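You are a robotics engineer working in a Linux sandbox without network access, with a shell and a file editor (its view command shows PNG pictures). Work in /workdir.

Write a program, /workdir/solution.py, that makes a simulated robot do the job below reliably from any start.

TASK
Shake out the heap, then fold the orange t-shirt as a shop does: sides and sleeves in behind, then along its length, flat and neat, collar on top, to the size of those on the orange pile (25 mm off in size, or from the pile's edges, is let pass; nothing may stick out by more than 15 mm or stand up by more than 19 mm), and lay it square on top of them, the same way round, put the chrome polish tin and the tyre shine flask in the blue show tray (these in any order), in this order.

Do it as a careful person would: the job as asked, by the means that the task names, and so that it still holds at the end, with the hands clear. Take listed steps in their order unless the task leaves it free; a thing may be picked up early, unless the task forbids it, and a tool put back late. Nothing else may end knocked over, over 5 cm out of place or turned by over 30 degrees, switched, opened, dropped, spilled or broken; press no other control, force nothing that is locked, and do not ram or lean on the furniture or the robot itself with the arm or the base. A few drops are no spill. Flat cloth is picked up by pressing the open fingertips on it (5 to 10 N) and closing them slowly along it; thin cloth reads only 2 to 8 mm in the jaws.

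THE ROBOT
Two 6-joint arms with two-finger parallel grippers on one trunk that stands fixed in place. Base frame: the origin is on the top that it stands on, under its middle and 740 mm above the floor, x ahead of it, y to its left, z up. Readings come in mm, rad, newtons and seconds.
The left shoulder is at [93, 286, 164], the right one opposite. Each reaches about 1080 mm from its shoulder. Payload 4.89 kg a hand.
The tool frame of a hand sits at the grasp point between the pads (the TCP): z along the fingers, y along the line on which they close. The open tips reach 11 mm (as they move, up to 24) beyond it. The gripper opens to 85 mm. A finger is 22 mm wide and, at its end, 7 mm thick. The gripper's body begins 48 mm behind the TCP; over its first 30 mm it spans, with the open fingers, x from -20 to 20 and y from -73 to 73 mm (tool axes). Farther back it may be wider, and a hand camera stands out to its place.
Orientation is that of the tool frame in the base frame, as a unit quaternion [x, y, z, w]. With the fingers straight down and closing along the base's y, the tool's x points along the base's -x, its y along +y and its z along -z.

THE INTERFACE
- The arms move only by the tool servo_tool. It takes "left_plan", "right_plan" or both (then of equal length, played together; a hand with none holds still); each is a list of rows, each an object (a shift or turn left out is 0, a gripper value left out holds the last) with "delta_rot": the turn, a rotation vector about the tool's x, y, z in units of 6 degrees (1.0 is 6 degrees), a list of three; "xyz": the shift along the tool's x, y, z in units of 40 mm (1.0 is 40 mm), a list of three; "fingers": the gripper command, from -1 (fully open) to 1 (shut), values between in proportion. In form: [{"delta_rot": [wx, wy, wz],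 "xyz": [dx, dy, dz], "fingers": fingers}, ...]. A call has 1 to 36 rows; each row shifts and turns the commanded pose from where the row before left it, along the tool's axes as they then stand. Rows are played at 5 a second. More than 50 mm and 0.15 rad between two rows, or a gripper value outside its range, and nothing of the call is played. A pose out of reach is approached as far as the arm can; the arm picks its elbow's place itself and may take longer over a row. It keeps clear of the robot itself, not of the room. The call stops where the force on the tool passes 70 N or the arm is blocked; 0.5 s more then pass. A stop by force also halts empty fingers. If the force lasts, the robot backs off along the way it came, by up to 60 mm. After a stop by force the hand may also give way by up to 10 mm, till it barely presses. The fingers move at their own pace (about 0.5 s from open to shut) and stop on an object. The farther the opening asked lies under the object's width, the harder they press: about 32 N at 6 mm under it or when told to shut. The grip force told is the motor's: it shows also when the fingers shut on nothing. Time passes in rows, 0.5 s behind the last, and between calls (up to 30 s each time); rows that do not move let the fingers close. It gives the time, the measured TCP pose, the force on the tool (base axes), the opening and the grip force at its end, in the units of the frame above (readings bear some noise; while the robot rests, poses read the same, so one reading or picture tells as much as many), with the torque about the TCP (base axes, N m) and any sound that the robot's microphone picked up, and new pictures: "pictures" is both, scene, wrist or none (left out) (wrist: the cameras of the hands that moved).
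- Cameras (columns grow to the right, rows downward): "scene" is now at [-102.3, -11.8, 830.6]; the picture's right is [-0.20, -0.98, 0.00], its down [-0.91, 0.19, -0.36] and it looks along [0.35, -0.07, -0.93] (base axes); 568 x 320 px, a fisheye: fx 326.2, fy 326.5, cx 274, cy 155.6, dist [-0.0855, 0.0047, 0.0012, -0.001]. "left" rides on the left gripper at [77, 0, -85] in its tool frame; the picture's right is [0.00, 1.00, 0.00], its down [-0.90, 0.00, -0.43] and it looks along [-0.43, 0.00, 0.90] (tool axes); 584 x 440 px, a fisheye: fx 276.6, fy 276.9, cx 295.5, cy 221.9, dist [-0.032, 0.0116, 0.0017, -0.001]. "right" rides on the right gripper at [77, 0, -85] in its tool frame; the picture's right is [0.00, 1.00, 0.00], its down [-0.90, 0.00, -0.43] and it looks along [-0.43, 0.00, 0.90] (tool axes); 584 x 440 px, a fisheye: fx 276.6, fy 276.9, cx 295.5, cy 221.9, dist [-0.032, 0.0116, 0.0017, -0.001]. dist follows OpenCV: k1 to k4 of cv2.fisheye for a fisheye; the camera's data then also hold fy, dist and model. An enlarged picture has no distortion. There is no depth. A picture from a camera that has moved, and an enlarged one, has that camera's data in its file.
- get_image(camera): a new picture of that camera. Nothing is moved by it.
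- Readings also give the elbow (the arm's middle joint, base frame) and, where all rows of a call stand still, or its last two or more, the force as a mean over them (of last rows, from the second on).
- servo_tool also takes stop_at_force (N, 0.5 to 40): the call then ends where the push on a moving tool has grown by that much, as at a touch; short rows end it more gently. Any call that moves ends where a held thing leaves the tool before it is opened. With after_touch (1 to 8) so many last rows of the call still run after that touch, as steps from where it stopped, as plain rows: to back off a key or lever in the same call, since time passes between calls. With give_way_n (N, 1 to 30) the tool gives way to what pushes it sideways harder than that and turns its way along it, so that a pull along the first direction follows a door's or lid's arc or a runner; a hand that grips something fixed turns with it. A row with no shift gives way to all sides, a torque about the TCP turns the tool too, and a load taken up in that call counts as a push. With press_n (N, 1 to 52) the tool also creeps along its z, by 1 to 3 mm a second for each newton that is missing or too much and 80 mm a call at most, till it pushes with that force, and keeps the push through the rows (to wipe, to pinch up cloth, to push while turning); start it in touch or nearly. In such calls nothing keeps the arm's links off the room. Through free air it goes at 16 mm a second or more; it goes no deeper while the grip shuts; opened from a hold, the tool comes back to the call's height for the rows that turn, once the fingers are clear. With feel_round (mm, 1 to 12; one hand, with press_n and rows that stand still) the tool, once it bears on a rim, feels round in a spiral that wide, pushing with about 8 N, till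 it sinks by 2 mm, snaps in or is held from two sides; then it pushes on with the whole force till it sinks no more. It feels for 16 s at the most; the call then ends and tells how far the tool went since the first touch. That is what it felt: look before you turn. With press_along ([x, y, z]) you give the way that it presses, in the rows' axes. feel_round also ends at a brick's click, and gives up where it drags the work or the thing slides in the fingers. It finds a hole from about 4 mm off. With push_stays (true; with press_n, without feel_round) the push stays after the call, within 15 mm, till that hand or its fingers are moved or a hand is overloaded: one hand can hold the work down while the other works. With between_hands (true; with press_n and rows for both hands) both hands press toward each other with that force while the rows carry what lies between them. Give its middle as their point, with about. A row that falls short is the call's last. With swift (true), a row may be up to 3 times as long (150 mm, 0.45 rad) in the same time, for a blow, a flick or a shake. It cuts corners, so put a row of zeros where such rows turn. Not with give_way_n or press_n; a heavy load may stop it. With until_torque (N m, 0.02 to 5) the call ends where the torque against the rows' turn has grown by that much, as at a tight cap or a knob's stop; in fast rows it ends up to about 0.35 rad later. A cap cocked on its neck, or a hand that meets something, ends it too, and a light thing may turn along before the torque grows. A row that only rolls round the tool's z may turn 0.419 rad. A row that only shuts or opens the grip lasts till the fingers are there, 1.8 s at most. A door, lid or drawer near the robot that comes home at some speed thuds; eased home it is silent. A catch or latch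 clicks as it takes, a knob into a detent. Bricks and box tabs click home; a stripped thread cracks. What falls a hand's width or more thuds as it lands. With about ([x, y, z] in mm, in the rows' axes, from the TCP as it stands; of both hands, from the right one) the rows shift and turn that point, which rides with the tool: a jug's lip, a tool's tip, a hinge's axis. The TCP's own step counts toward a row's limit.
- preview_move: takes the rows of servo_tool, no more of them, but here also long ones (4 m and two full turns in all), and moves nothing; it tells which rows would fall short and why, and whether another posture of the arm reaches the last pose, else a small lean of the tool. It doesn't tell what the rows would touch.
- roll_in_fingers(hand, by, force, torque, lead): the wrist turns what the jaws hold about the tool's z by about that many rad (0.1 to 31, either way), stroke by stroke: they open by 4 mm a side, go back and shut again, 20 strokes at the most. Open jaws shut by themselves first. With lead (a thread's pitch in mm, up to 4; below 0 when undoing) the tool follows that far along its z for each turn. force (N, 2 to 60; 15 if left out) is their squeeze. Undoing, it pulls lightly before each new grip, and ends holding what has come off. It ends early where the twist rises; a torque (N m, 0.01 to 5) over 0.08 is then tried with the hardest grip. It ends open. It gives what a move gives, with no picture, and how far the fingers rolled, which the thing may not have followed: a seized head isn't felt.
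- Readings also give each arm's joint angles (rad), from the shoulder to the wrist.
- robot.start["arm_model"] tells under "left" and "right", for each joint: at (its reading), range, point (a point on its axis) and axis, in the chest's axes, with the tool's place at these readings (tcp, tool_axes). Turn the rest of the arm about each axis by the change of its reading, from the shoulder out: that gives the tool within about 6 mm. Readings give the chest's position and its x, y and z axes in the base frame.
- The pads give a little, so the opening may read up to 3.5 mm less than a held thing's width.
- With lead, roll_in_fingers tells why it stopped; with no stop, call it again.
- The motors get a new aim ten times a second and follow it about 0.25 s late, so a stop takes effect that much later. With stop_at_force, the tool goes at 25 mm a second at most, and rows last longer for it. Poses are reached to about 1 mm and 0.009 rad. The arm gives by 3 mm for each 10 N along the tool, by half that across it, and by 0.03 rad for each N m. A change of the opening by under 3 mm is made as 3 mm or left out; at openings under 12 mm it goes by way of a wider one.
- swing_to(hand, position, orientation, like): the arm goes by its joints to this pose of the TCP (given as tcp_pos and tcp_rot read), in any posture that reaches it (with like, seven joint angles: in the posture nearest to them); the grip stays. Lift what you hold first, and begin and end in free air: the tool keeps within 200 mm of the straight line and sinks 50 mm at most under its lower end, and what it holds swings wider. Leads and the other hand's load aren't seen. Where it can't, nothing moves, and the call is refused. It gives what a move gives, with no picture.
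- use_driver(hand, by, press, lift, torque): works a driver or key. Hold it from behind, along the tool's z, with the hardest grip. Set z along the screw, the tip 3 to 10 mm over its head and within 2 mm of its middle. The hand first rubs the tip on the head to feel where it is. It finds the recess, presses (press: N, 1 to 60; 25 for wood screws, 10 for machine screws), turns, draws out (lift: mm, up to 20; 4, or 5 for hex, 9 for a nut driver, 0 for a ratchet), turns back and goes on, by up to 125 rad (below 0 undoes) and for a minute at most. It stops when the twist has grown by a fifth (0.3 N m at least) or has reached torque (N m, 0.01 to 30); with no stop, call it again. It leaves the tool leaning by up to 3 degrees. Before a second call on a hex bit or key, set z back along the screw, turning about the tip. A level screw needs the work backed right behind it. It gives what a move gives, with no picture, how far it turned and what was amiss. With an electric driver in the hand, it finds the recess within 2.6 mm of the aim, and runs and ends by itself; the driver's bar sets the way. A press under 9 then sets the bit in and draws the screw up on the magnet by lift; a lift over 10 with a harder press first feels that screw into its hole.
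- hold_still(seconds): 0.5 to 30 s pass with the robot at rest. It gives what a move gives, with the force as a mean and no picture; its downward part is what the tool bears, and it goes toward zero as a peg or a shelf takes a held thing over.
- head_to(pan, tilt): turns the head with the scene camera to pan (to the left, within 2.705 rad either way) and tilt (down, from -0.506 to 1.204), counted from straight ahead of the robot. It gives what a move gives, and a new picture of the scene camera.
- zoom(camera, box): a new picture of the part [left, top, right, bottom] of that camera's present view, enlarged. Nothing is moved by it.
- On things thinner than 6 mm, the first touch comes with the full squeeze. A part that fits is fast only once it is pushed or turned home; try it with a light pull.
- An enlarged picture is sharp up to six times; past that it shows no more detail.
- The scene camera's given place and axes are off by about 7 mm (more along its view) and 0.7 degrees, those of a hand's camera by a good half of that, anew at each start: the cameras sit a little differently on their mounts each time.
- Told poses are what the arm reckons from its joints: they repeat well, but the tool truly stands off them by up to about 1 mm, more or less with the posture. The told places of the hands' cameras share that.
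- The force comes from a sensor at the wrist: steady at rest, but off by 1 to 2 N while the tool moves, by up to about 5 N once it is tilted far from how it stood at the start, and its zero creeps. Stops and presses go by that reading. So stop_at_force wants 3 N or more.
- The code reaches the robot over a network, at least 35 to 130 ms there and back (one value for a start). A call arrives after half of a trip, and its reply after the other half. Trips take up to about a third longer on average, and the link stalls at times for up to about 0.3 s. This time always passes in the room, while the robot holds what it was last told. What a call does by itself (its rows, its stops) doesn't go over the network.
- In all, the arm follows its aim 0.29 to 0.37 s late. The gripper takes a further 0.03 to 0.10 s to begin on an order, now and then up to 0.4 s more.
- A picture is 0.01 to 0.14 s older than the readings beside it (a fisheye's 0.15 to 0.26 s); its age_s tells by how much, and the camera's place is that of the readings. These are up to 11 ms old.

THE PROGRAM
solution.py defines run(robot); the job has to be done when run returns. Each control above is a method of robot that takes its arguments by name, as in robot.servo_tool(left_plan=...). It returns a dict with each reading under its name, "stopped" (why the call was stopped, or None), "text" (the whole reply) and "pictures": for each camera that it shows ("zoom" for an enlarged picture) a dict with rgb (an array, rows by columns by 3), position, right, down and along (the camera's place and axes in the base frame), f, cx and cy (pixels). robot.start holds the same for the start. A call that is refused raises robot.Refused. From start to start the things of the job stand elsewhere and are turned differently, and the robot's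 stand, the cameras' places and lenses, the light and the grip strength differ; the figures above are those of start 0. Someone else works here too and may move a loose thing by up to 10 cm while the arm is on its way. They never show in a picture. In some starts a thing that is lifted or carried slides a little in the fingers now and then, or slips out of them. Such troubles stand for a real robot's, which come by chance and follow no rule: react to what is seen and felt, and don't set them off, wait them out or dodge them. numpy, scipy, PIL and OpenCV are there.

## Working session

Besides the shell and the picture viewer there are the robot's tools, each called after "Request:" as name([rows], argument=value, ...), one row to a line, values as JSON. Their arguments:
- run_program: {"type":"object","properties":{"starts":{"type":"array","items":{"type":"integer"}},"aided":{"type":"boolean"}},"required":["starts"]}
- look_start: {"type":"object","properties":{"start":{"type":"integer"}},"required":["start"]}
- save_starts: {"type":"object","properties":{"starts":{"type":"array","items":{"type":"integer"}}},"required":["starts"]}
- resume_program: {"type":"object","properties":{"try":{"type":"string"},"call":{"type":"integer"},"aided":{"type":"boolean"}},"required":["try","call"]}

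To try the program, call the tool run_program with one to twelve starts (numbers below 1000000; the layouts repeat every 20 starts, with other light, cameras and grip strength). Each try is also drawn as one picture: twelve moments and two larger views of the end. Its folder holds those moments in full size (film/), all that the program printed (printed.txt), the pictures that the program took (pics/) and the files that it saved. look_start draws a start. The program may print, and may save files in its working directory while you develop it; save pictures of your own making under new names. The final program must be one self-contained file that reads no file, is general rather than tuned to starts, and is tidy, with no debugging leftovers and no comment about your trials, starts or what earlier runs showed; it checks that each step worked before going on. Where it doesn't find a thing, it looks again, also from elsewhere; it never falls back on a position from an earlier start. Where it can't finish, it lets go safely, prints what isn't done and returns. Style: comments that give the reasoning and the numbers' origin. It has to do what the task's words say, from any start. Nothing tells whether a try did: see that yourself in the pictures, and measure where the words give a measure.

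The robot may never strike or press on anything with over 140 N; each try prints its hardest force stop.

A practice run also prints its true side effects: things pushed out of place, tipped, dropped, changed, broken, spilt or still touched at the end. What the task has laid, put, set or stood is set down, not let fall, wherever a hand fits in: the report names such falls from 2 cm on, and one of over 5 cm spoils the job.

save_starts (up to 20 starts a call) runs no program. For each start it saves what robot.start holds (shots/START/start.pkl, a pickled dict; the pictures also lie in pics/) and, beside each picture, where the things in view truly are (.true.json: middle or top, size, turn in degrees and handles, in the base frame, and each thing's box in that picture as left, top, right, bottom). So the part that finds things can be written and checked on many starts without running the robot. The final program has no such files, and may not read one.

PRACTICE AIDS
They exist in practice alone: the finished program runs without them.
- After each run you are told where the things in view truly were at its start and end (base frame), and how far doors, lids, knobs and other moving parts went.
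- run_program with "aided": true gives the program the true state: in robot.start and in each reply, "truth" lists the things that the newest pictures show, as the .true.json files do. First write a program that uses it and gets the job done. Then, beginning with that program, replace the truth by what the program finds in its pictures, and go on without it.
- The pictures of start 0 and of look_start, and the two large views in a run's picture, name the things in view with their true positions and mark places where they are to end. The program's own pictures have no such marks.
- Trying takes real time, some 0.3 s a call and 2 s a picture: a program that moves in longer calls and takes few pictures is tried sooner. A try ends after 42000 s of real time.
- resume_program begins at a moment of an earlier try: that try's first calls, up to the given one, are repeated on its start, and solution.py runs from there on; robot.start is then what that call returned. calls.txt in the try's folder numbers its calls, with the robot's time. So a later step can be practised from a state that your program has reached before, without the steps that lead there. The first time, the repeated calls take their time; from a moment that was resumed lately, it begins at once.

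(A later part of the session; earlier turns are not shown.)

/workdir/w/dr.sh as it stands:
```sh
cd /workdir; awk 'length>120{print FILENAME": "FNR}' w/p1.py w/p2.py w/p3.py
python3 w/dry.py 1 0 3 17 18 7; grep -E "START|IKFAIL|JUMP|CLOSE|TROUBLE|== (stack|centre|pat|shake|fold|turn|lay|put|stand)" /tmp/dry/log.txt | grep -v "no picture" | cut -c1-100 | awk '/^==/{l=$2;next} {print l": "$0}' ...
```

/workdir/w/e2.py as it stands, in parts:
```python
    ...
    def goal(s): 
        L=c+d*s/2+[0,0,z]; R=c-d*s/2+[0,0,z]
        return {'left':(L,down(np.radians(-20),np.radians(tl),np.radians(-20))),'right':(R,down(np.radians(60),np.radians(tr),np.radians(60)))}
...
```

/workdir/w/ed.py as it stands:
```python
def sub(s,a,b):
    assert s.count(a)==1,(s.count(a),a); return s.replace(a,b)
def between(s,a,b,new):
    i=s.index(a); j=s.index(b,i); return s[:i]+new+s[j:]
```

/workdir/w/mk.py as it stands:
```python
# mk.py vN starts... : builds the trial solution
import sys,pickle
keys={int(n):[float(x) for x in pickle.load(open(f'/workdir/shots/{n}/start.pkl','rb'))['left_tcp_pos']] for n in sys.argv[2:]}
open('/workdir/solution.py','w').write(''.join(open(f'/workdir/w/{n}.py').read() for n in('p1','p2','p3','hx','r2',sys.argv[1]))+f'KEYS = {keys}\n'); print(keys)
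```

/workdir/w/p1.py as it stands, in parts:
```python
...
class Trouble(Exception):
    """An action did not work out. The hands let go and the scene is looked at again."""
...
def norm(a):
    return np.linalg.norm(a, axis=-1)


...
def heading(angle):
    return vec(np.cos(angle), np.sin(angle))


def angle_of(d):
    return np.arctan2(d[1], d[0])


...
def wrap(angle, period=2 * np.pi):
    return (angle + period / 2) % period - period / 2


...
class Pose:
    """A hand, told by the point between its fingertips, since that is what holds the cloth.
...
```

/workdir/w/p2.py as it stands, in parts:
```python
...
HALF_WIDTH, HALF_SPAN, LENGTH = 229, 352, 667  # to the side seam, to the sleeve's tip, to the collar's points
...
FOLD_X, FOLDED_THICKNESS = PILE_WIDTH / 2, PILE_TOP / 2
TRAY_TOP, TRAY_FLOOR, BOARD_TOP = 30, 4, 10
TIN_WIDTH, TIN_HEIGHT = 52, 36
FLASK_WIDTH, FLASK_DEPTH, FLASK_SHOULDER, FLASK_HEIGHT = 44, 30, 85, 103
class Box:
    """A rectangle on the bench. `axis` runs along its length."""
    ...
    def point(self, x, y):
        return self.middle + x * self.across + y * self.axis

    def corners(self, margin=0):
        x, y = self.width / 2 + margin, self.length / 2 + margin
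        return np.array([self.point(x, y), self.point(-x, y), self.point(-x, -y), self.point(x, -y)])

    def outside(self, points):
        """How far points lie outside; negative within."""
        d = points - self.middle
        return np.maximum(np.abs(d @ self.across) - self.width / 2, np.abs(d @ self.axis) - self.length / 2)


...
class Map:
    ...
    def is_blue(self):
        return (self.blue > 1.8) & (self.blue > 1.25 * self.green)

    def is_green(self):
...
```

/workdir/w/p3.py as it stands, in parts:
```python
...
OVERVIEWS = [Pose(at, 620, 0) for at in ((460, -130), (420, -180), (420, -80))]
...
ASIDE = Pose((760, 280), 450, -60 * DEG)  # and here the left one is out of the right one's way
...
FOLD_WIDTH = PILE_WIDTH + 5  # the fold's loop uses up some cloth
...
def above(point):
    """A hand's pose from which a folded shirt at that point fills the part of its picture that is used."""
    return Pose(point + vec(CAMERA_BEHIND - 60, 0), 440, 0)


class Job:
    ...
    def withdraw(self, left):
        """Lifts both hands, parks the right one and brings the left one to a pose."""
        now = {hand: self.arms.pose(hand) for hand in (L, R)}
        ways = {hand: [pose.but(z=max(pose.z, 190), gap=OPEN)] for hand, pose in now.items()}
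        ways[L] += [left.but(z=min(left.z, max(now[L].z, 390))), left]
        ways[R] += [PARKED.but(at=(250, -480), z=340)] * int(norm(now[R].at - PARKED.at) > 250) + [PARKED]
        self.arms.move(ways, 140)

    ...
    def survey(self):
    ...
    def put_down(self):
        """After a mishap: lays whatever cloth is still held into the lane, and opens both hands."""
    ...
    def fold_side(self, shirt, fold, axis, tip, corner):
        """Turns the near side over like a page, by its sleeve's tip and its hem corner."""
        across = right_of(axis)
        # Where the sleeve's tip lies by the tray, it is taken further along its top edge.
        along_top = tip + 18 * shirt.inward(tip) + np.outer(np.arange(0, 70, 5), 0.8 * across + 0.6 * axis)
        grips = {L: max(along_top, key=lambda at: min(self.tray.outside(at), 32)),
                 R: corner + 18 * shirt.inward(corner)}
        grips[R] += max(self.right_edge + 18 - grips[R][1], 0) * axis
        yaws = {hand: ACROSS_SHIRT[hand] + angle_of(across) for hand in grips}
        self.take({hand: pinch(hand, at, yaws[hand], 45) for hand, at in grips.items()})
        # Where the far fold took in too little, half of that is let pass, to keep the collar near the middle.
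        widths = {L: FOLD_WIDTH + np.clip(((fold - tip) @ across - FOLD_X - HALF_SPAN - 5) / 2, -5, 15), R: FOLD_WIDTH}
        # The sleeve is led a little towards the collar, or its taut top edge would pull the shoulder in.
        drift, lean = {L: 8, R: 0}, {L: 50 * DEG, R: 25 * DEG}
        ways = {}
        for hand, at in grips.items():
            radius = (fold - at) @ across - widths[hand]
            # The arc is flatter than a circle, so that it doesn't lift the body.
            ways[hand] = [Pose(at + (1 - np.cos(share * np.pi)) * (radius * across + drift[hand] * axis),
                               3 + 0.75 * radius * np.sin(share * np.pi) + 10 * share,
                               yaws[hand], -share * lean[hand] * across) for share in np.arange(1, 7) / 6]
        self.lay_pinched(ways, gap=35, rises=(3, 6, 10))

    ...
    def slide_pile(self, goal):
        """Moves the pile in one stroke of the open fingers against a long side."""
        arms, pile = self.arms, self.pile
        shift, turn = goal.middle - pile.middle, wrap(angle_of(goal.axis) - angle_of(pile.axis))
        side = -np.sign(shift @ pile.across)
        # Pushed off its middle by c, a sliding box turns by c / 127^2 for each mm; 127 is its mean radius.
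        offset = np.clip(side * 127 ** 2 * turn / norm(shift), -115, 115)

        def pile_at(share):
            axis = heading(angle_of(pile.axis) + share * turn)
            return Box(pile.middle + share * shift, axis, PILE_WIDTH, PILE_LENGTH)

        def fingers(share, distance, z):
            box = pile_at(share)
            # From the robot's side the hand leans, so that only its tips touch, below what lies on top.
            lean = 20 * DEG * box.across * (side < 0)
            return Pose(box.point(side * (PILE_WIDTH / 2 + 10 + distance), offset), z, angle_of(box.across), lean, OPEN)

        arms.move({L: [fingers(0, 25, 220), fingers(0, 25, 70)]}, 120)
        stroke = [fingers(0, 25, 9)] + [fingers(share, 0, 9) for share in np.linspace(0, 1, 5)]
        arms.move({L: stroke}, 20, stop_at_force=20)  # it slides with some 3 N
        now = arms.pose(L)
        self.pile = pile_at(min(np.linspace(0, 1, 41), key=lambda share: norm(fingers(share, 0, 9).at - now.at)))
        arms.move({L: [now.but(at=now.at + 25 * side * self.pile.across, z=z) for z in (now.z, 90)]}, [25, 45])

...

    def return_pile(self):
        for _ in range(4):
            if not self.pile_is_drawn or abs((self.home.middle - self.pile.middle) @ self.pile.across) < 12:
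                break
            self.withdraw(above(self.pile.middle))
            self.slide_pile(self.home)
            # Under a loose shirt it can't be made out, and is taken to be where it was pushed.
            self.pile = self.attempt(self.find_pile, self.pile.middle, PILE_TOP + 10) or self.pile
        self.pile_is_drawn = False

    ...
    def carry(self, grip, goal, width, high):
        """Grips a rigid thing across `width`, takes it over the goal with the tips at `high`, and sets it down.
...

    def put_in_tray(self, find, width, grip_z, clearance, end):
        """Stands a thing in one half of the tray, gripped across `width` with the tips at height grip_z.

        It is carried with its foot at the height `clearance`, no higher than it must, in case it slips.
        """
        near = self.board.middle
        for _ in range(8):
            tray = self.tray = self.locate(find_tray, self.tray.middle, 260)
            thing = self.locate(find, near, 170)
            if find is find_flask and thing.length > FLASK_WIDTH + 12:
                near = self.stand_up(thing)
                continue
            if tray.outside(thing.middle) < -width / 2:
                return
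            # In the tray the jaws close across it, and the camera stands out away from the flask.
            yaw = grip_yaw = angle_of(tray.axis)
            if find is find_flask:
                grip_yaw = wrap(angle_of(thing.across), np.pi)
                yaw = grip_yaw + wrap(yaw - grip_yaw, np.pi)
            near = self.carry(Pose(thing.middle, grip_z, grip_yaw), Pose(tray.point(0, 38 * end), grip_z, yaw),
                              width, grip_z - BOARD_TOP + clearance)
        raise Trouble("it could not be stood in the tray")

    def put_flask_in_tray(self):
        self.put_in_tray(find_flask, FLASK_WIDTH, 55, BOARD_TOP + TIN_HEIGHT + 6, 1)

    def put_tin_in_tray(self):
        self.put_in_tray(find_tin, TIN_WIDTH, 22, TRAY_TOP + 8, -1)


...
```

View /workdir/w/t.png

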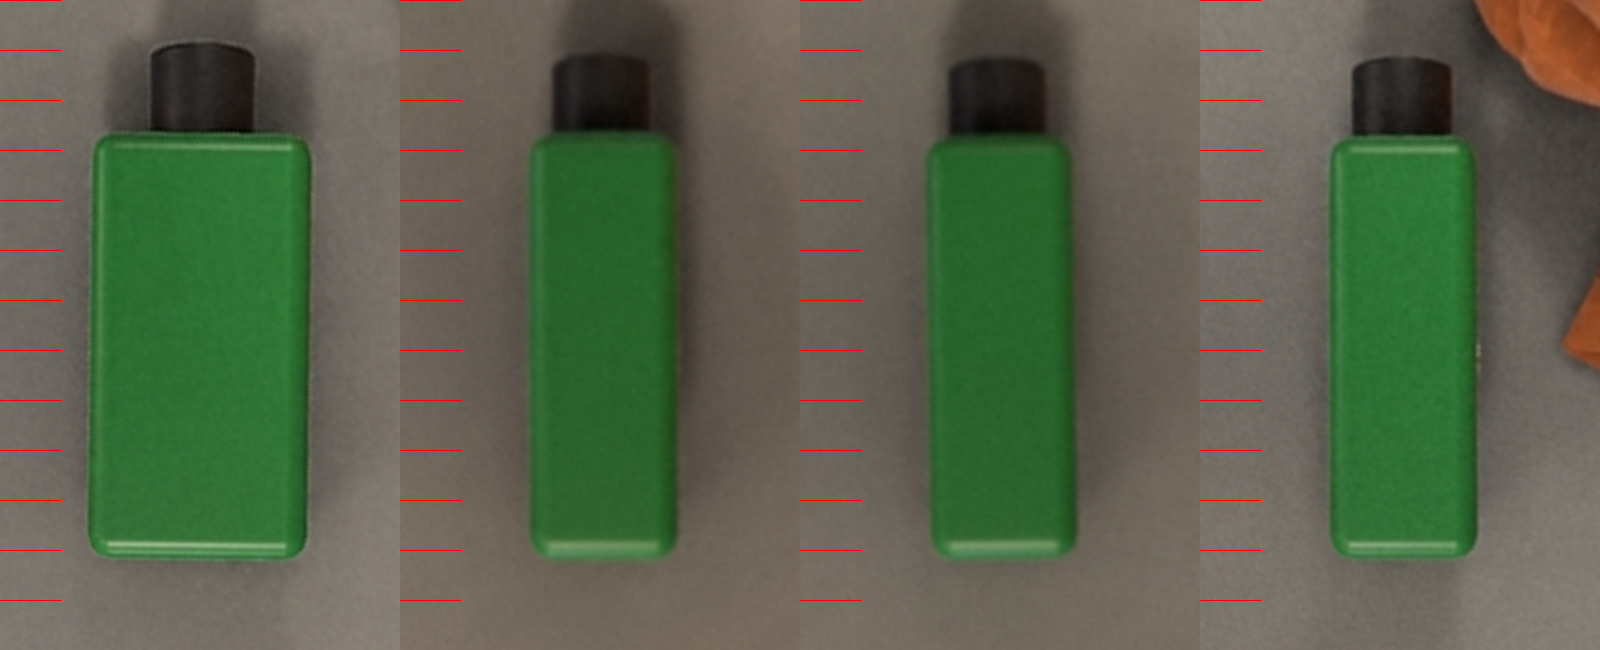

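```bash
cd /workdir && cp w/p3.py w/p3_026.py && cp w/p2.py w/p2_026.py && python3 - <<'E'
exec(open('w/ed.py').read())
s=open('w/p2.py').read()
s=sub(s,'''        return (self.blue > 1.8) & (self.blue > 1.25 * self.green)
''','''        # The tray has blue/green 1.5 and more, the caps on the robot's joints up to 1.33.
        return (self.blue > 1.8) & (self.blue > 1.42 * self.green)
''')
s=sub(s,'''    def corners(self, margin=0):
''','''    def turn_to(self, other):
        return wrap(angle_of(other.axis) - angle_of(self.axis))

    def towards(self, other, share):
        axis = heading(angle_of(self.axis) + share * self.turn_to(other))
        return Box(self.middle + share * (other.middle - self.middle), axis, self.width, self.length)

    def corners(self, margin=0):
''')
open('w/p2.py','w').write(s)

s=open('w/p3.py').read()
s=between(s,"        shift, turn = goal.middle - pile.middle, wrap(","        def fingers(share",'''        shift = goal.middle - pile.middle
        side = -np.sign(shift @ pile.across)
        # Pushed off its middle by c, a sliding box turns by c / 127^2 for each mm; 127 is its mean radius.
        offset = np.clip(side * 127 ** 2 * pile.turn_to(goal) / norm(shift), -115, 115)

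''')
s=sub(s,"box = pile_at(share)","box = pile.towards(goal, share)")
s=sub(s,'''        self.pile = pile_at(min(np.linspace(0, 1, 41), key=lambda share: norm(fingers(share, 0, 9).at - now.at)))
''','''        reached = min(np.linspace(0, 1, 41), key=lambda share: norm(fingers(share, 0, 9).at - now.at))
        self.pile = pile.towards(goal, reached)
''')
s=between(s,"    def return_pile(self):","            # Under a loose shirt",'''    def return_pile(self):
        """Pushes the pile back to its place, with a look halfway, since a pushed box strays more and more."""
        for share in (0.55, 1, 1, 1):
            if not self.pile_is_drawn or abs((self.home.middle - self.pile.middle) @ self.pile.across) < 12:
                break
            self.withdraw(above(self.pile.middle))
            self.slide_pile(self.pile.towards(self.home, share))
''')
s=between(s,"        # Where the far fold took in too little","        # The sleeve is led a little",'''        # Where the far fold took in too little, half of that is let pass, to keep the collar near the middle.
        # The hem end is made narrower, since it spreads while the packet hangs from its fold.
        widths = {L: FOLD_WIDTH + np.clip(((fold - tip) @ across - FOLD_X - HALF_SPAN - 5) / 2, -5, 15),
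                  R: FOLD_WIDTH - 10}
''')
s=between(s,"    def put_in_tray(self,","        near = self.board.middle\n",'''    def put_in_tray(self, find, width, height, end):
        """Stands a thing in one half of the tray, gripped across `width` near the top of its body."""
        self.withdraw(ASIDE)
        # The fingertips clear the rim by the body's whole height, so however far it slides, it can't catch there.
        # The grip is shallow, so that it still hasn't far to fall if it slips out.
        high, depth = TRAY_TOP + height + 1, 22
''')
s=between(s,"            near = self.carry(Pose(thing.middle, grip_z",'''        raise Trouble("it could not be stood''','''            z = BOARD_TOP * (self.board.outside(thing.middle) < 0) + height - depth
            near = self.carry(Pose(thing.middle, z, grip_yaw), Pose(tray.point(0, 38 * end), z, yaw), width, high)
''')
s=sub(s,"FLASK_WIDTH, 55, BOARD_TOP + TIN_HEIGHT + 6, 1)","FLASK_WIDTH, FLASK_SHOULDER, 1)")
s=sub(s,"TIN_WIDTH, 22, TRAY_TOP + 8, -1)","TIN_WIDTH, TIN_HEIGHT, -1)")
open('w/p3.py','w').write(s)
E
grep -n TRAY_FLOOR w/p[123].py; sed -i 's/^TRAY_TOP, TRAY_FLOOR, BOARD_TOP = 30, 4, 10/TRAY_TOP, BOARD_TOP = 30, 10/' w/p2.py
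bash w/dr.sh
cat > w/v27.py <<'E'
VARIANTS = {}
def MAIN(robot):
    job = Job(robot); job.survey(); job.withdraw(above(job.pile.middle))
    try: job.put_flask_in_tray(); job.put_tin_in_tray()
    except Trouble as e: NOTES.append(str(e))
    job.put_down(); job.withdraw(OVERVIEWS[0])
E
python3 w/mk.py v27 49
```

```text
w/p2.py:11:TRAY_TOP, TRAY_FLOOR, BOARD_TOP = 30, 4, 10
: START 1
stand_up: START 0
fold_hem:    CLOSE 74 upper w2 row 23 of 33
stand_up: START 3
lay_face_down:    JUMP left 3 [ 0.3  0.1 -0.2 -0.1  0.   0.7]
lay_face_down:    JUMP left 4 [ 0.3  0.1 -0.2 -0.1  0.   0.7]
stack:    CLOSE 75 upper w2 row 2 of 2
stack:    CLOSE 74 upper w2 row 1 of 7
shake_out:    JUMP left 2 [ 0.3  0.1 -0.1 -0.   0.   0.7]
stand_up: START 17
stand_up: START 18
stand_up: START 7
{49: [506.4, 315.3, 335.2]}
```

Request:
run_program(starts=[49,1,28,44,46,43,45,51,52,53,54,55], aided=true)

```text
start 49: the program ran to its end; ended at 102 s after 72 calls; force stops 0; side effects: none; picture: runs/027_start49/film.png
truly, at the start (base frame, mm): orange t-shirt middle [570.0, 218.0, 44.0], its own corners (two of the hem, then the upper outer ends) [[642.0, 158.0, 4.0], [549.0, 213.0, 2.0], [715.0, 250.0, 12.0], [576.0, 128.0, 1.0]], the middle of its top edge [515.0, 318.0, 5.0], 12% lying open; chrome polish tin middle [365.0, -172.0, 28.0], turned -23.0 degrees; meet tray top [238.0, 81.0, 4.0], turned 42.0 degrees; tyre shine flask middle [400.0, -89.0, 62.0], turned -23.0 degrees; polish board middle [383.0, -130.0, 5.0], turned -23.0 degrees; blue show tray middle [238.0, 81.0, 15.0], turned 42.0 degrees
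truly, at the end (base frame, mm): orange t-shirt middle [570.0, 218.0, 44.0], its own corners (two of the hem, then the upper outer ends) [[642.0, 158.0, 4.0], [549.0, 213.0, 2.0], [715.0, 250.0, 12.0], [576.0, 128.0, 1.0]], the middle of its top edge [515.0, 318.0, 5.0], 12% lying open; chrome polish tin middle [263.0, 54.0, 22.0], turned -23.0 degrees; meet tray top [238.0, 81.0, 4.0], turned 42.0 degrees; tyre shine flask middle [213.0, 107.0, 56.0], turned 42.0 degrees; polish board middle [383.0, -130.0, 5.0], turned -23.0 degrees

start 1: the program ran to its end; ended at 104 s after 72 calls; force stops 0; side effects: none; picture: runs/027_start1/film.png
truly, at the start (base frame, mm): orange t-shirt middle [590.0, 262.0, 44.0], its own corners (two of the hem, then the upper outer ends) [[518.0, 323.0, 4.0], [611.0, 268.0, 2.0], [444.0, 230.0, 12.0], [583.0, 353.0, 1.0]], the middle of its top edge [645.0, 162.0, 5.0], 12% lying open; chrome polish tin middle [396.0, -99.0, 28.0], turned -179.0 degrees; meet tray top [226.0, 59.0, 4.0], turned 45.0 degrees; tyre shine flask middle [397.0, -189.0, 62.0], turned -179.0 degrees; polish board middle [396.0, -144.0, 5.0], turned -179.0 degrees; folded orange t-shirt middle [649.0, 654.0, 29.0], turned 59.0 degrees
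truly, at the end (base frame, mm): orange t-shirt middle [590.0, 262.0, 44.0], its own corners (two of the hem, then the upper outer ends) [[518.0, 323.0, 4.0], [611.0, 268.0, 2.0], [444.0, 230.0, 12.0], [583.0, 353.0, 1.0]], the middle of its top edge [645.0, 162.0, 5.0], 12% lying open; chrome polish tin middle [254.0, 35.0, 22.0], turned -179.0 degrees; meet tray top [226.0, 59.0, 4.0], turned 45.0 degrees; tyre shine flask middle [200.0, 86.0, 56.0], turned -135.0 degrees; polish board middle [396.0, -144.0, 5.0], turned -179.0 degrees

start 28: the program ran to its end; ended at 97 s after 72 calls; force stops 0; side effects: none; picture: runs/027_start28/film.png
truly, at the start (base frame, mm): orange t-shirt middle [590.0, 262.0, 44.0], its own corners (two of the hem, then the upper outer ends) [[518.0, 323.0, 4.0], [611.0, 268.0, 2.0], [444.0, 230.0, 12.0], [583.0, 353.0, 1.0]], the middle of its top edge [645.0, 162.0, 5.0], 12% lying open; chrome polish tin middle [383.0, -77.0, 28.0], turned -162.0 degrees; meet tray top [257.0, 59.0, 4.0], turned 40.0 degrees; tyre shine flask middle [410.0, -162.0, 62.0], turned -162.0 degrees; polish board middle [397.0, -119.0, 5.0], turned -162.0 degrees; blue show tray middle [257.0, 59.0, 15.0], turned 40.0 degrees
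truly, at the end (base frame, mm): orange t-shirt middle [590.0, 262.0, 44.0], its own corners (two of the hem, then the upper outer ends) [[518.0, 323.0, 4.0], [611.0, 268.0, 2.0], [444.0, 230.0, 12.0], [583.0, 353.0, 1.0]], the middle of its top edge [645.0, 162.0, 5.0], 12% lying open; chrome polish tin middle [281.0, 30.0, 22.0], turned -163.0 degrees; meet tray top [257.0, 59.0, 4.0], turned 40.0 degrees; tyre shine flask middle [232.0, 89.0, 56.0], turned -141.0 degrees; polish board middle [396.0, -120.0, 5.0], turned -162.0 degrees

start 44: the program ran to its end; ended at 100 s after 72 calls; force stops 0; side effects: none; picture: runs/027_start44/film.png
truly, at the start (base frame, mm): orange t-shirt middle [590.0, 262.0, 44.0], its own corners (two of the hem, then the upper outer ends) [[518.0, 323.0, 4.0], [611.0, 268.0, 2.0], [444.0, 230.0, 12.0], [583.0, 353.0, 1.0]], the middle of its top edge [645.0, 162.0, 5.0], 12% lying open; chrome polish tin middle [372.0, -215.0, 28.0], turned 3.0 degrees; meet tray top [223.0, 66.0, 4.0], turned 29.0 degrees; tyre shine flask middle [367.0, -125.0, 62.0], turned 3.0 degrees; polish board middle [369.0, -170.0, 5.0], turned 3.0 degrees; folded orange t-shirt middle [679.0, 692.0, 29.0], turned 43.0 degrees; folded orange t-shirt middle [687.0, 692.0, 10.0], turned 40.0 degrees; white washing tub middle [959.0, 442.0, 40.0], turned 45.0 degrees
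truly, at the end (base frame, mm): orange t-shirt middle [590.0, 262.0, 44.0], its own corners (two of the hem, then the upper outer ends) [[518.0, 323.0, 4.0], [611.0, 268.0, 2.0], [444.0, 230.0, 12.0], [583.0, 353.0, 1.0]], the middle of its top edge [645.0, 162.0, 5.0], 12% lying open; chrome polish tin middle [242.0, 33.0, 22.0], turned 3.0 degrees; meet tray top [223.0, 66.0, 4.0], turned 29.0 degrees; tyre shine flask middle [203.0, 99.0, 56.0], turned 29.0 degrees; polish board middle [369.0, -170.0, 5.0], turned 3.0 degrees

start 46: the program ran to its end; ended at 127 s after 87 calls; force stops 0; side effects: none; picture: runs/027_start46/film.png
truly, at the start (base frame, mm): orange t-shirt middle [570.0, 218.0, 44.0], its own corners (two of the hem, then the upper outer ends) [[642.0, 158.0, 4.0], [549.0, 213.0, 2.0], [715.0, 250.0, 12.0], [576.0, 128.0, 1.0]], the middle of its top edge [515.0, 318.0, 5.0], 12% lying open; chrome polish tin middle [407.0, -196.0, 28.0], turned 41.0 degrees; meet tray top [224.0, 68.0, 4.0], turned 18.0 degrees; tyre shine flask middle [348.0, -128.0, 62.0], turned 41.0 degrees; polish board middle [378.0, -162.0, 5.0], turned 41.0 degrees
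truly, at the end (base frame, mm): orange t-shirt middle [570.0, 218.0, 44.0], its own corners (two of the hem, then the upper outer ends) [[642.0, 158.0, 4.0], [549.0, 213.0, 2.0], [715.0, 250.0, 12.0], [576.0, 128.0, 1.0]], the middle of its top edge [515.0, 318.0, 5.0], 12% lying open; chrome polish tin middle [232.0, 32.0, 22.0], turned 45.0 degrees; meet tray top [224.0, 68.0, 4.0], turned 18.0 degrees; tyre shine flask middle [209.0, 104.0, 56.0], turned 19.0 degrees; polish board middle [378.0, -162.0, 5.0], turned 41.0 degrees

start 43: the program ran to its end; ended at 107 s after 72 calls; force stops 0; side effects: none; picture: runs/027_start43/film.png
truly, at the start (base frame, mm): orange t-shirt middle [519.0, 333.0, 44.0], its own corners (two of the hem, then the upper outer ends) [[447.0, 393.0, 4.0], [540.0, 338.0, 2.0], [374.0, 301.0, 12.0], [513.0, 424.0, 1.0]], the middle of its top edge [574.0, 233.0, 5.0], 12% lying open; chrome polish tin middle [368.0, 18.0, 28.0], turned 176.0 degrees; meet tray top [174.0, 84.0, 4.0], turned 45.0 degrees; tyre shine flask middle [362.0, -72.0, 62.0], turned 176.0 degrees; polish board middle [365.0, -27.0, 5.0], turned 176.0 degrees; folded orange t-shirt middle [616.0, 715.0, 29.0], turned 44.0 degrees; folded orange t-shirt middle [624.0, 715.0, 10.0], turned 41.0 degrees
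truly, at the end (base frame, mm): orange t-shirt middle [519.0, 333.0, 44.0], its own corners (two of the hem, then the upper outer ends) [[447.0, 393.0, 4.0], [540.0, 338.0, 2.0], [374.0, 301.0, 12.0], [513.0, 424.0, 1.0]], the middle of its top edge [574.0, 233.0, 5.0], 12% lying open; chrome polish tin middle [203.0, 57.0, 22.0], turned 176.0 degrees; meet tray top [174.0, 84.0, 4.0], turned 45.0 degrees; tyre shine flask middle [150.0, 110.0, 56.0], turned -135.0 degrees

start 45: the program ran to its end; ended at 100 s after 72 calls; force stops 0; side effects: none; picture: runs/027_start45/film.png
truly, at the start (base frame, mm): orange t-shirt middle [590.0, 262.0, 44.0], its own corners (two of the hem, then the upper outer ends) [[518.0, 323.0, 4.0], [611.0, 268.0, 2.0], [444.0, 230.0, 12.0], [583.0, 353.0, 1.0]], the middle of its top edge [645.0, 162.0, 5.0], 12% lying open; chrome polish tin middle [451.0, -154.0, 28.0], turned 103.0 degrees; meet tray top [237.0, 10.0, 4.0], turned 59.0 degrees; tyre shine flask middle [363.0, -175.0, 62.0], turned 103.0 degrees; polish board middle [407.0, -164.0, 5.0], turned 103.0 degrees
truly, at the end (base frame, mm): orange t-shirt middle [590.0, 262.0, 44.0], its own corners (two of the hem, then the upper outer ends) [[518.0, 323.0, 4.0], [611.0, 268.0, 2.0], [444.0, 230.0, 12.0], [583.0, 353.0, 1.0]], the middle of its top edge [645.0, 162.0, 5.0], 12% lying open; chrome polish tin middle [270.0, -7.0, 22.0], turned 104.0 degrees; meet tray top [237.0, 10.0, 4.0], turned 59.0 degrees; tyre shine flask middle [206.0, 31.0, 56.0], turned 59.0 degrees; polish board middle [407.0, -164.0, 5.0], turned 104.0 degrees

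start 51: the program ran to its end; ended at 100 s after 72 calls; force stops 0; side effects: none; picture: runs/027_start51/film.png
truly, at the start (base frame, mm): orange t-shirt middle [590.0, 262.0, 44.0], its own corners (two of the hem, then the upper outer ends) [[518.0, 323.0, 4.0], [611.0, 268.0, 2.0], [444.0, 230.0, 12.0], [583.0, 353.0, 1.0]], the middle of its top edge [645.0, 162.0, 5.0], 12% lying open; chrome polish tin middle [476.0, -60.0, 28.0], turned 135.0 degrees; meet tray top [247.0, 82.0, 4.0], turned 19.0 degrees; tyre shine flask middle [412.0, -124.0, 62.0], turned 135.0 degrees; polish board middle [444.0, -92.0, 5.0], turned 135.0 degrees; folded orange t-shirt middle [667.0, 630.0, 29.0], turned 43.0 degrees; folded orange t-shirt middle [675.0, 630.0, 10.0], turned 40.0 degrees
truly, at the end (base frame, mm): orange t-shirt middle [590.0, 262.0, 44.0], its own corners (two of the hem, then the upper outer ends) [[518.0, 323.0, 4.0], [611.0, 268.0, 2.0], [444.0, 230.0, 12.0], [583.0, 353.0, 1.0]], the middle of its top edge [645.0, 162.0, 5.0], 12% lying open; chrome polish tin middle [264.0, 47.0, 22.0], turned 136.0 degrees; meet tray top [247.0, 82.0, 4.0], turned 19.0 degrees; tyre shine flask middle [242.0, 113.0, 56.0], turned -161.0 degrees

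start 52: the program ran to its end; ended at 126 s after 87 calls; force stops 0; side effects: none; picture: runs/027_start52/film.png
truly, at the start (base frame, mm): orange t-shirt middle [590.0, 262.0, 44.0], its own corners (two of the hem, then the upper outer ends) [[518.0, 323.0, 4.0], [611.0, 268.0, 2.0], [444.0, 230.0, 12.0], [583.0, 353.0, 1.0]], the middle of its top edge [645.0, 162.0, 5.0], 12% lying open; chrome polish tin middle [332.0, -179.0, 28.0], turned -45.0 degrees; meet tray top [225.0, 51.0, 4.0], turned 62.0 degrees; tyre shine flask middle [395.0, -115.0, 62.0], turned -45.0 degrees; polish board middle [364.0, -147.0, 5.0], turned -45.0 degrees
truly, at the end (base frame, mm): orange t-shirt middle [590.0, 262.0, 44.0], its own corners (two of the hem, then the upper outer ends) [[518.0, 323.0, 4.0], [611.0, 268.0, 2.0], [444.0, 230.0, 12.0], [583.0, 353.0, 1.0]], the middle of its top edge [645.0, 162.0, 5.0], 12% lying open; chrome polish tin middle [260.0, 34.0, 22.0], turned -45.0 degrees; meet tray top [225.0, 51.0, 4.0], turned 62.0 degrees; tyre shine flask middle [188.0, 71.0, 56.0], turned -117.0 degrees; polish board middle [364.0, -147.0, 5.0], turned -45.0 degrees

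start 53: the program ran to its end; ended at 102 s after 72 calls; force stops 0; side effects: none; picture: runs/027_start53/film.png
truly, at the start (base frame, mm): orange t-shirt middle [590.0, 262.0, 44.0], its own corners (two of the hem, then the upper outer ends) [[518.0, 323.0, 4.0], [611.0, 268.0, 2.0], [444.0, 230.0, 12.0], [583.0, 353.0, 1.0]], the middle of its top edge [645.0, 162.0, 5.0], 12% lying open; chrome polish tin middle [337.0, -89.0, 28.0], turned -129.0 degrees; meet tray top [246.0, 53.0, 4.0], turned 21.0 degrees; tyre shine flask middle [407.0, -146.0, 62.0], turned -129.0 degrees; polish board middle [372.0, -117.0, 5.0], turned -129.0 degrees; folded orange t-shirt middle [650.0, 647.0, 29.0], turned 38.0 degrees; folded orange t-shirt middle [658.0, 646.0, 10.0], turned 35.0 degrees; white washing tub middle [951.0, 456.0, 40.0], turned 45.0 degrees; blue show tray middle [246.0, 53.0, 15.0], turned 21.0 degrees
truly, at the end (base frame, mm): orange t-shirt middle [590.0, 262.0, 44.0], its own corners (two of the hem, then the upper outer ends) [[518.0, 323.0, 4.0], [611.0, 268.0, 2.0], [444.0, 230.0, 12.0], [583.0, 353.0, 1.0]], the middle of its top edge [645.0, 162.0, 5.0], 12% lying open; chrome polish tin middle [264.0, 20.0, 22.0], turned -130.0 degrees; meet tray top [246.0, 53.0, 4.0], turned 21.0 degrees; tyre shine flask middle [236.0, 94.0, 56.0], turned -159.0 degrees; polish board middle [372.0, -117.0, 5.0], turned -129.0 degrees

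start 54: the program ran to its end; ended at 99 s after 72 calls; force stops 0; side effects: none; picture: runs/027_start54/film.png
truly, at the start (base frame, mm): orange t-shirt middle [590.0, 262.0, 44.0], its own corners (two of the hem, then the upper outer ends) [[518.0, 323.0, 4.0], [611.0, 268.0, 2.0], [444.0, 230.0, 12.0], [583.0, 353.0, 1.0]], the middle of its top edge [645.0, 162.0, 5.0], 12% lying open; chrome polish tin middle [437.0, -135.0, 28.0], turned 145.0 degrees; meet tray top [250.0, 8.0, 4.0], turned 70.0 degrees; tyre shine flask middle [386.0, -208.0, 62.0], turned 145.0 degrees; polish board middle [412.0, -172.0, 5.0], turned 145.0 degrees
truly, at the end (base frame, mm): orange t-shirt middle [590.0, 262.0, 44.0], its own corners (two of the hem, then the upper outer ends) [[518.0, 323.0, 4.0], [611.0, 268.0, 2.0], [444.0, 230.0, 12.0], [583.0, 353.0, 1.0]], the middle of its top edge [645.0, 162.0, 5.0], 12% lying open; chrome polish tin middle [283.0, -11.0, 22.0], turned 146.0 degrees; meet tray top [250.0, 8.0, 4.0], turned 70.0 degrees; tyre shine flask middle [220.0, 14.0, 56.0], turned 71.0 degrees; polish board middle [411.0, -172.0, 5.0], turned 145.0 degrees

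start 55: the program ran to its end; ended at 102 s after 72 calls; force stops 0; side effects: none; picture: runs/027_start55/film.png
truly, at the start (base frame, mm): orange t-shirt middle [570.0, 218.0, 44.0], its own corners (two of the hem, then the upper outer ends) [[642.0, 158.0, 4.0], [549.0, 213.0, 2.0], [715.0, 250.0, 12.0], [576.0, 128.0, 1.0]], the middle of its top edge [515.0, 318.0, 5.0], 12% lying open; chrome polish tin middle [397.0, -198.0, 28.0], turned 29.0 degrees; meet tray top [246.0, 84.0, 4.0], turned 29.0 degrees; tyre shine flask middle [353.0, -120.0, 62.0], turned 29.0 degrees; polish board middle [375.0, -159.0, 5.0], turned 29.0 degrees
truly, at the end (base frame, mm): orange t-shirt middle [570.0, 218.0, 44.0], its own corners (two of the hem, then the upper outer ends) [[642.0, 158.0, 4.0], [549.0, 213.0, 2.0], [715.0, 250.0, 12.0], [576.0, 128.0, 1.0]], the middle of its top edge [515.0, 318.0, 5.0], 12% lying open; chrome polish tin middle [265.0, 53.0, 22.0], turned 29.0 degrees; meet tray top [246.0, 84.0, 4.0], turned 29.0 degrees; tyre shine flask middle [229.0, 118.0, 56.0], turned 29.0 degrees; polish board middle [375.0, -159.0, 5.0], turned 29.0 degrees
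```

```bash
cd /workdir; for s in 46 52; do echo "--- $s"; awk '/== put_in_tray/{f=1} f' runs/027_start$s/log.txt | grep -E "put_in|-> locate|w[345][0-9]\.|stopped|!|Look" | cut -c1-210; done; for d in runs/027*; do echo $d $(grep "stopped in row" $d/log.txt | grep -oE "[0-9.]+ ?\] y"); done
```

```text
--- 46
== put_in_tray (find_flask, 44, 85, 1) min 0.7
  -> locate Box([ 203.3 -108.7] -26.6deg 126x167)
  -> locate Box([ 152.7 -337. ] -94.2deg 27x40)
 39 servo_tool  4 wall   2.2 t=51.0 | R [ 152.3 -337.3   73.5] y85 l0 w44.9 g19 F[ 0.1 -0.5 -1. ] 
 40 servo_tool 12 wall   3.7 t=54.2 | R [219.6 -74.7 116.1] y63 l0 w44.9 g19 F[-0.  -0.4 -1. ] 
 41 servo_tool  7 wall   4.1 t=57.7 | R [220.8 -74.1  63.8] y63 l0 w43.9 g16 F[ 0.6 -0.1  0.3] stopped in row 7 (right hand): the force on the tool changed by as much as was asked; the commanded pose now lies o
  -> locate Box([ 203.4 -109.1] -26.6deg 127x167)
  -> locate Box([218.7 -73.8] 63.4deg 26x38)
== put_in_tray (find_tin, 52, 36, -1) min 1.3
  -> locate Box([ 203.  -108.9] -26.6deg 127x166)
  -> locate Box([ 146.3 -426.7] 0.0deg 52x52)
 61 servo_tool  4 wall   1.9 t=84.8 | R [ 145.7 -426.6   24.4] y63 l0 w51.1 g18 F[-0.  -0.1 -1.3] 
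 62 servo_tool 12 wall   1.4 t=86.2 | R [ 152.9 -384.9   67.3] y63 l0 w46.3 g0 F[-0.3  0.4  0. ] stopped in row 4 (right hand): the held thing left the tool; the commanded pose is now the measured one
Looking again, since a move was stopped: stopped in row 4 (right hand): the held thing left the tool; the commanded pose is now the measured one
 63 servo_tool  7 wall   2.3 t=89.2 | R [ 152.6 -384.6   12.1] y63 l0 w46.3 g0 F[0.1 0.3 0.4] 
  -> locate Box([ 203.2 -109. ] -26.6deg 127x166)
  -> locate Box([ 145.4 -425.6] 0.0deg 52x52)
 76 servo_tool  4 wall   1.9 t=109.0 | R [ 145.6 -425.9   24.5] y63 l0 w50.4 g18 F[ 0.4  0.6 -1.6] 
 77 servo_tool 12 wall   4.5 t=112.3 | R [ 185.7 -142.5   67.4] y63 l0 w50.4 g18 F[-0.1 -0.1 -1.2] 
 78 servo_tool  7 wall   3.8 t=115.4 | R [ 186.5 -142.6   15.5] y63 l0 w50.4 g18 F[0.2 0.1 0.5] stopped in row 7 (right hand): the force on the tool changed by as much as was asked; the commanded pose now lies 
  -> locate Box([ 203.4 -109.1] -26.6deg 127x166)
  -> locate Box([ 184.2 -141.6] 0.0deg 52x52)
--- 52
== put_in_tray (find_flask, 44, 85, 1) min 0.7
  -> locate Box([ 194.5 -119.2] 17.4deg 126x165)
  -> locate Box([ 197.2 -357.9] 0.0deg 26x40)
 39 servo_tool  4 wall   2.5 t=50.7 | R [ 196.9 -358.    73. ] y0 l0 w44.5 g18 F[ 0.2 -0.2 -0.7] 
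 40 servo_tool 12 wall   2.0 t=52.2 | R [ 194.2 -303.8  116.8] y-14 l0 w39.1 g0 F[ 0.1 -0.6  0.1] stopped in row 5 (right hand): the held thing left the tool; the commanded pose is now the measured one
Looking again, since a move was stopped: stopped in row 5 (right hand): the held thing left the tool; the commanded pose is now the measured one
 41 servo_tool  7 wall   2.9 t=55.1 | R [ 194.  -303.4   67.8] y-14 l0 w39.1 g0 F[0.1 0.3 0.7] stopped in row 7 (right hand): the force on the tool changed by as much as was asked; the commanded pose now lies o
  -> locate Box([ 194.6 -119.2] 17.2deg 126x165)
  -> locate Box([ 196.1 -355.2] 0.0deg 27x39)
 54 servo_tool  4 wall   1.7 t=70.5 | R [ 196.4 -354.7   73.8] y0 l0 w44.5 g19 F[ 0.4 -0.1 -0.2] 
 55 servo_tool 12 wall   4.2 t=73.6 | R [182.5 -83.1 116.5] y-72 l0 w44.5 g19 F[ 0.1 -0.1 -1.3] 
 56 servo_tool  7 wall   4.5 t=76.6 | R [182.9 -83.1  66.6] y-72 l0 w43.9 g19 F[-0.4 -0.1  0.5] stopped in row 7 (right hand): the force on the tool changed by as much as was asked; the commanded pose now lies 
  -> locate Box([ 194.6 -119.1] 17.1deg 126x165)
  -> locate Box([182.4 -79.7] -71.6deg 25x38)
== put_in_tray (find_tin, 52, 36, -1) min 1.7
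  -> locate Box([ 194.4 -119.4] 17.2deg 126x165)
  -> locate Box([ 107.7 -358.4] 0.0deg 52x52)
 76 servo_tool  4 wall   1.7 t=106.4 | R [ 107.7 -358.6   24.3] y107 l0 w51.3 g18 F[-0.  -0.4 -0.4] 
 77 servo_tool 10 wall   5.1 t=110.0 | R [ 206.1 -157.1   68. ] y106 l0 w51.3 g17 F[-0.2 -0.4 -1.2] 
 78 servo_tool  7 wall   3.8 t=113.1 | R [ 206.2 -157.1   16.1] y106 l0 w51.3 g17 F[ 0.1 -0.4  0.7] stopped in row 7 (right hand): the force on the tool changed by as much as was asked; the commanded pose now l
  -> locate Box([ 194.8 -119.1] 17.2deg 126x165)
  -> locate Box([ 206.4 -156. ] 0.0deg 52x52)
runs/027_start1 69.6] y 23.1] y
runs/027_start28 64.2] y 14.6] y
runs/027_start43 65.8] y 13.9] y
runs/027_start44 64.4] y 15.6] y
runs/027_start45 63.8] y 14.7] y
runs/027_start46 63.8] y 67.3] y 15.5] y
runs/027_start49 14.4] y
runs/027_start51 64.3] y 15. ] y
runs/027_start52 116.8] y 67.8] y 66.6] y 16.1] y
runs/027_start53 64.5] y 15.4] y
runs/027_start54 64.9] y 17.1] y
runs/027_start55 68.9] y 14.2] y
```

```bash
cd /workdir && for d in runs/026_* runs/025_start4*; do echo $d $(grep -E "^      T|^== (lay_d|lay_f|fold_)" $d/log.txt | awk '/^==/{printf "%s ",$2;next}{print $(NF-1)}' | uniq | head -22); done; grep -hE "^      T" runs/*/log.txt | awk '{print $(NF-1)}' | sort -n | uniq -c | tail -12; grep -rhoE "[0-9]+% lying open" runs/*/printed.txt 2>/dev/null | sort | uniq -c | tail -3; cat start0/pics/000_scene.true.json 2>/dev/null | head -c 1500; ls start0 start0/pics
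```

```text
runs/026_start44 0.12 0.11 0.19 0.18 lay_diagonal 0.41 lay_face_down 0.42 0.4 0.76 0.77 fold_side 0.77 0.77 0.54 fold_hem 0.54 0.52 0.29 0.28 0.07 0.31
runs/026_start49 0.12 0.18 0.19 lay_diagonal 0.42 0.42 lay_face_down 0.42 0.4 0.76 0.75 fold_side 0.75 0.54 fold_hem 0.54 0.52 0.29 0.28 0.23 0.3 0.31
runs/026_start56 0.12 0.11 0.21 lay_diagonal 0.37 lay_face_down 0.37 0.36 0.76 fold_side 0.76 0.54 fold_hem 0.54 0.54 fold_hem 0.54 0.52 0.29 0.27 0.1 0.09 0.31 0.3 0.31
runs/026_start57 0.12 0.11 0.21 0.22 0.21 lay_diagonal 0.37 0.37 lay_face_down 0.37 0.36 0.76 0.77 fold_side 0.77 0.77 0.53 fold_hem 0.53 0.52 fold_hem 0.52 0.5 0.28 0.27 0.23 0.3
runs/026_start60 0.12 0.11 0.22 lay_diagonal 0.36 0.36 lay_face_down 0.36 0.35 0.76 fold_side 0.76 0.75 0.52 fold_hem 0.52 0.52 fold_hem 0.52 0.5 0.28
runs/026_start63 0.12 0.11 0.21 0.2 lay_diagonal 0.38 0.38 lay_face_down 0.38 0.37 0.73 0.74 fold_side 0.74 0.74 0.54 fold_hem 0.54 0.53 fold_hem 0.53 0.52 0.28 0.27 0.25 0.3 0.31
runs/025_start44 0.12 0.11 0.19 0.18 lay_diagonal 0.42 lay_face_down 0.4 0.78 fold_side 0.78 0.77 0.55 fold_hem 0.55 0.53 0.3 0.31 0.29 0.07 0.31
runs/025_start46 0.12 0.19 0.21 0.2 lay_diagonal 0.41 0.41 lay_face_down 0.41 0.4 0.77 fold_side 0.77 0.55 fold_hem 0.55 0.53 0.3 0.31 0.29 0.26 0.31 0.32
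     54 0.76
     62 0.77
     52 0.78
     17 0.79
     14 0.8
      1 0.81
      8 0.82
      2 0.83
      2 0.85
      3 0.86
      2 0.87
      2 0.88
start0:
pics

start0/pics:
000_left.json
000_left.png
000_right.json
000_right.png
000_scene.json
000_scene.png
```

```bash
cd /workdir && cat w/show.py; SC=0.55 COLS=6 python3 w/show.py '026_*' 'v_0[34]*'
```

```text
import sys,glob,os
sys.path.insert(0,'/workdir/w')
from geo import *
# show.py run_dir pattern... -> w/t.png
d=sys.argv[1]; a=[]
sc=float(os.environ.get('SC',1)); cols=int(os.environ.get('COLS',3))
for pat in sys.argv[2:]:
    for f in sorted(glob.glob(f'/workdir/runs/{d}/{pat}')):
        im=cv2.imread(f); im=cv2.resize(im,None,fx=sc,fy=sc,interpolation=cv2.INTER_AREA)
        cv2.putText(im,f.split('/')[3][:12]+' '+os.path.basename(f)[:-4],(4,14),0,0.45,(0,255,0),1); a.append(im)
cv2.imwrite('/workdir/w/t.png',tile(a,cols))
```

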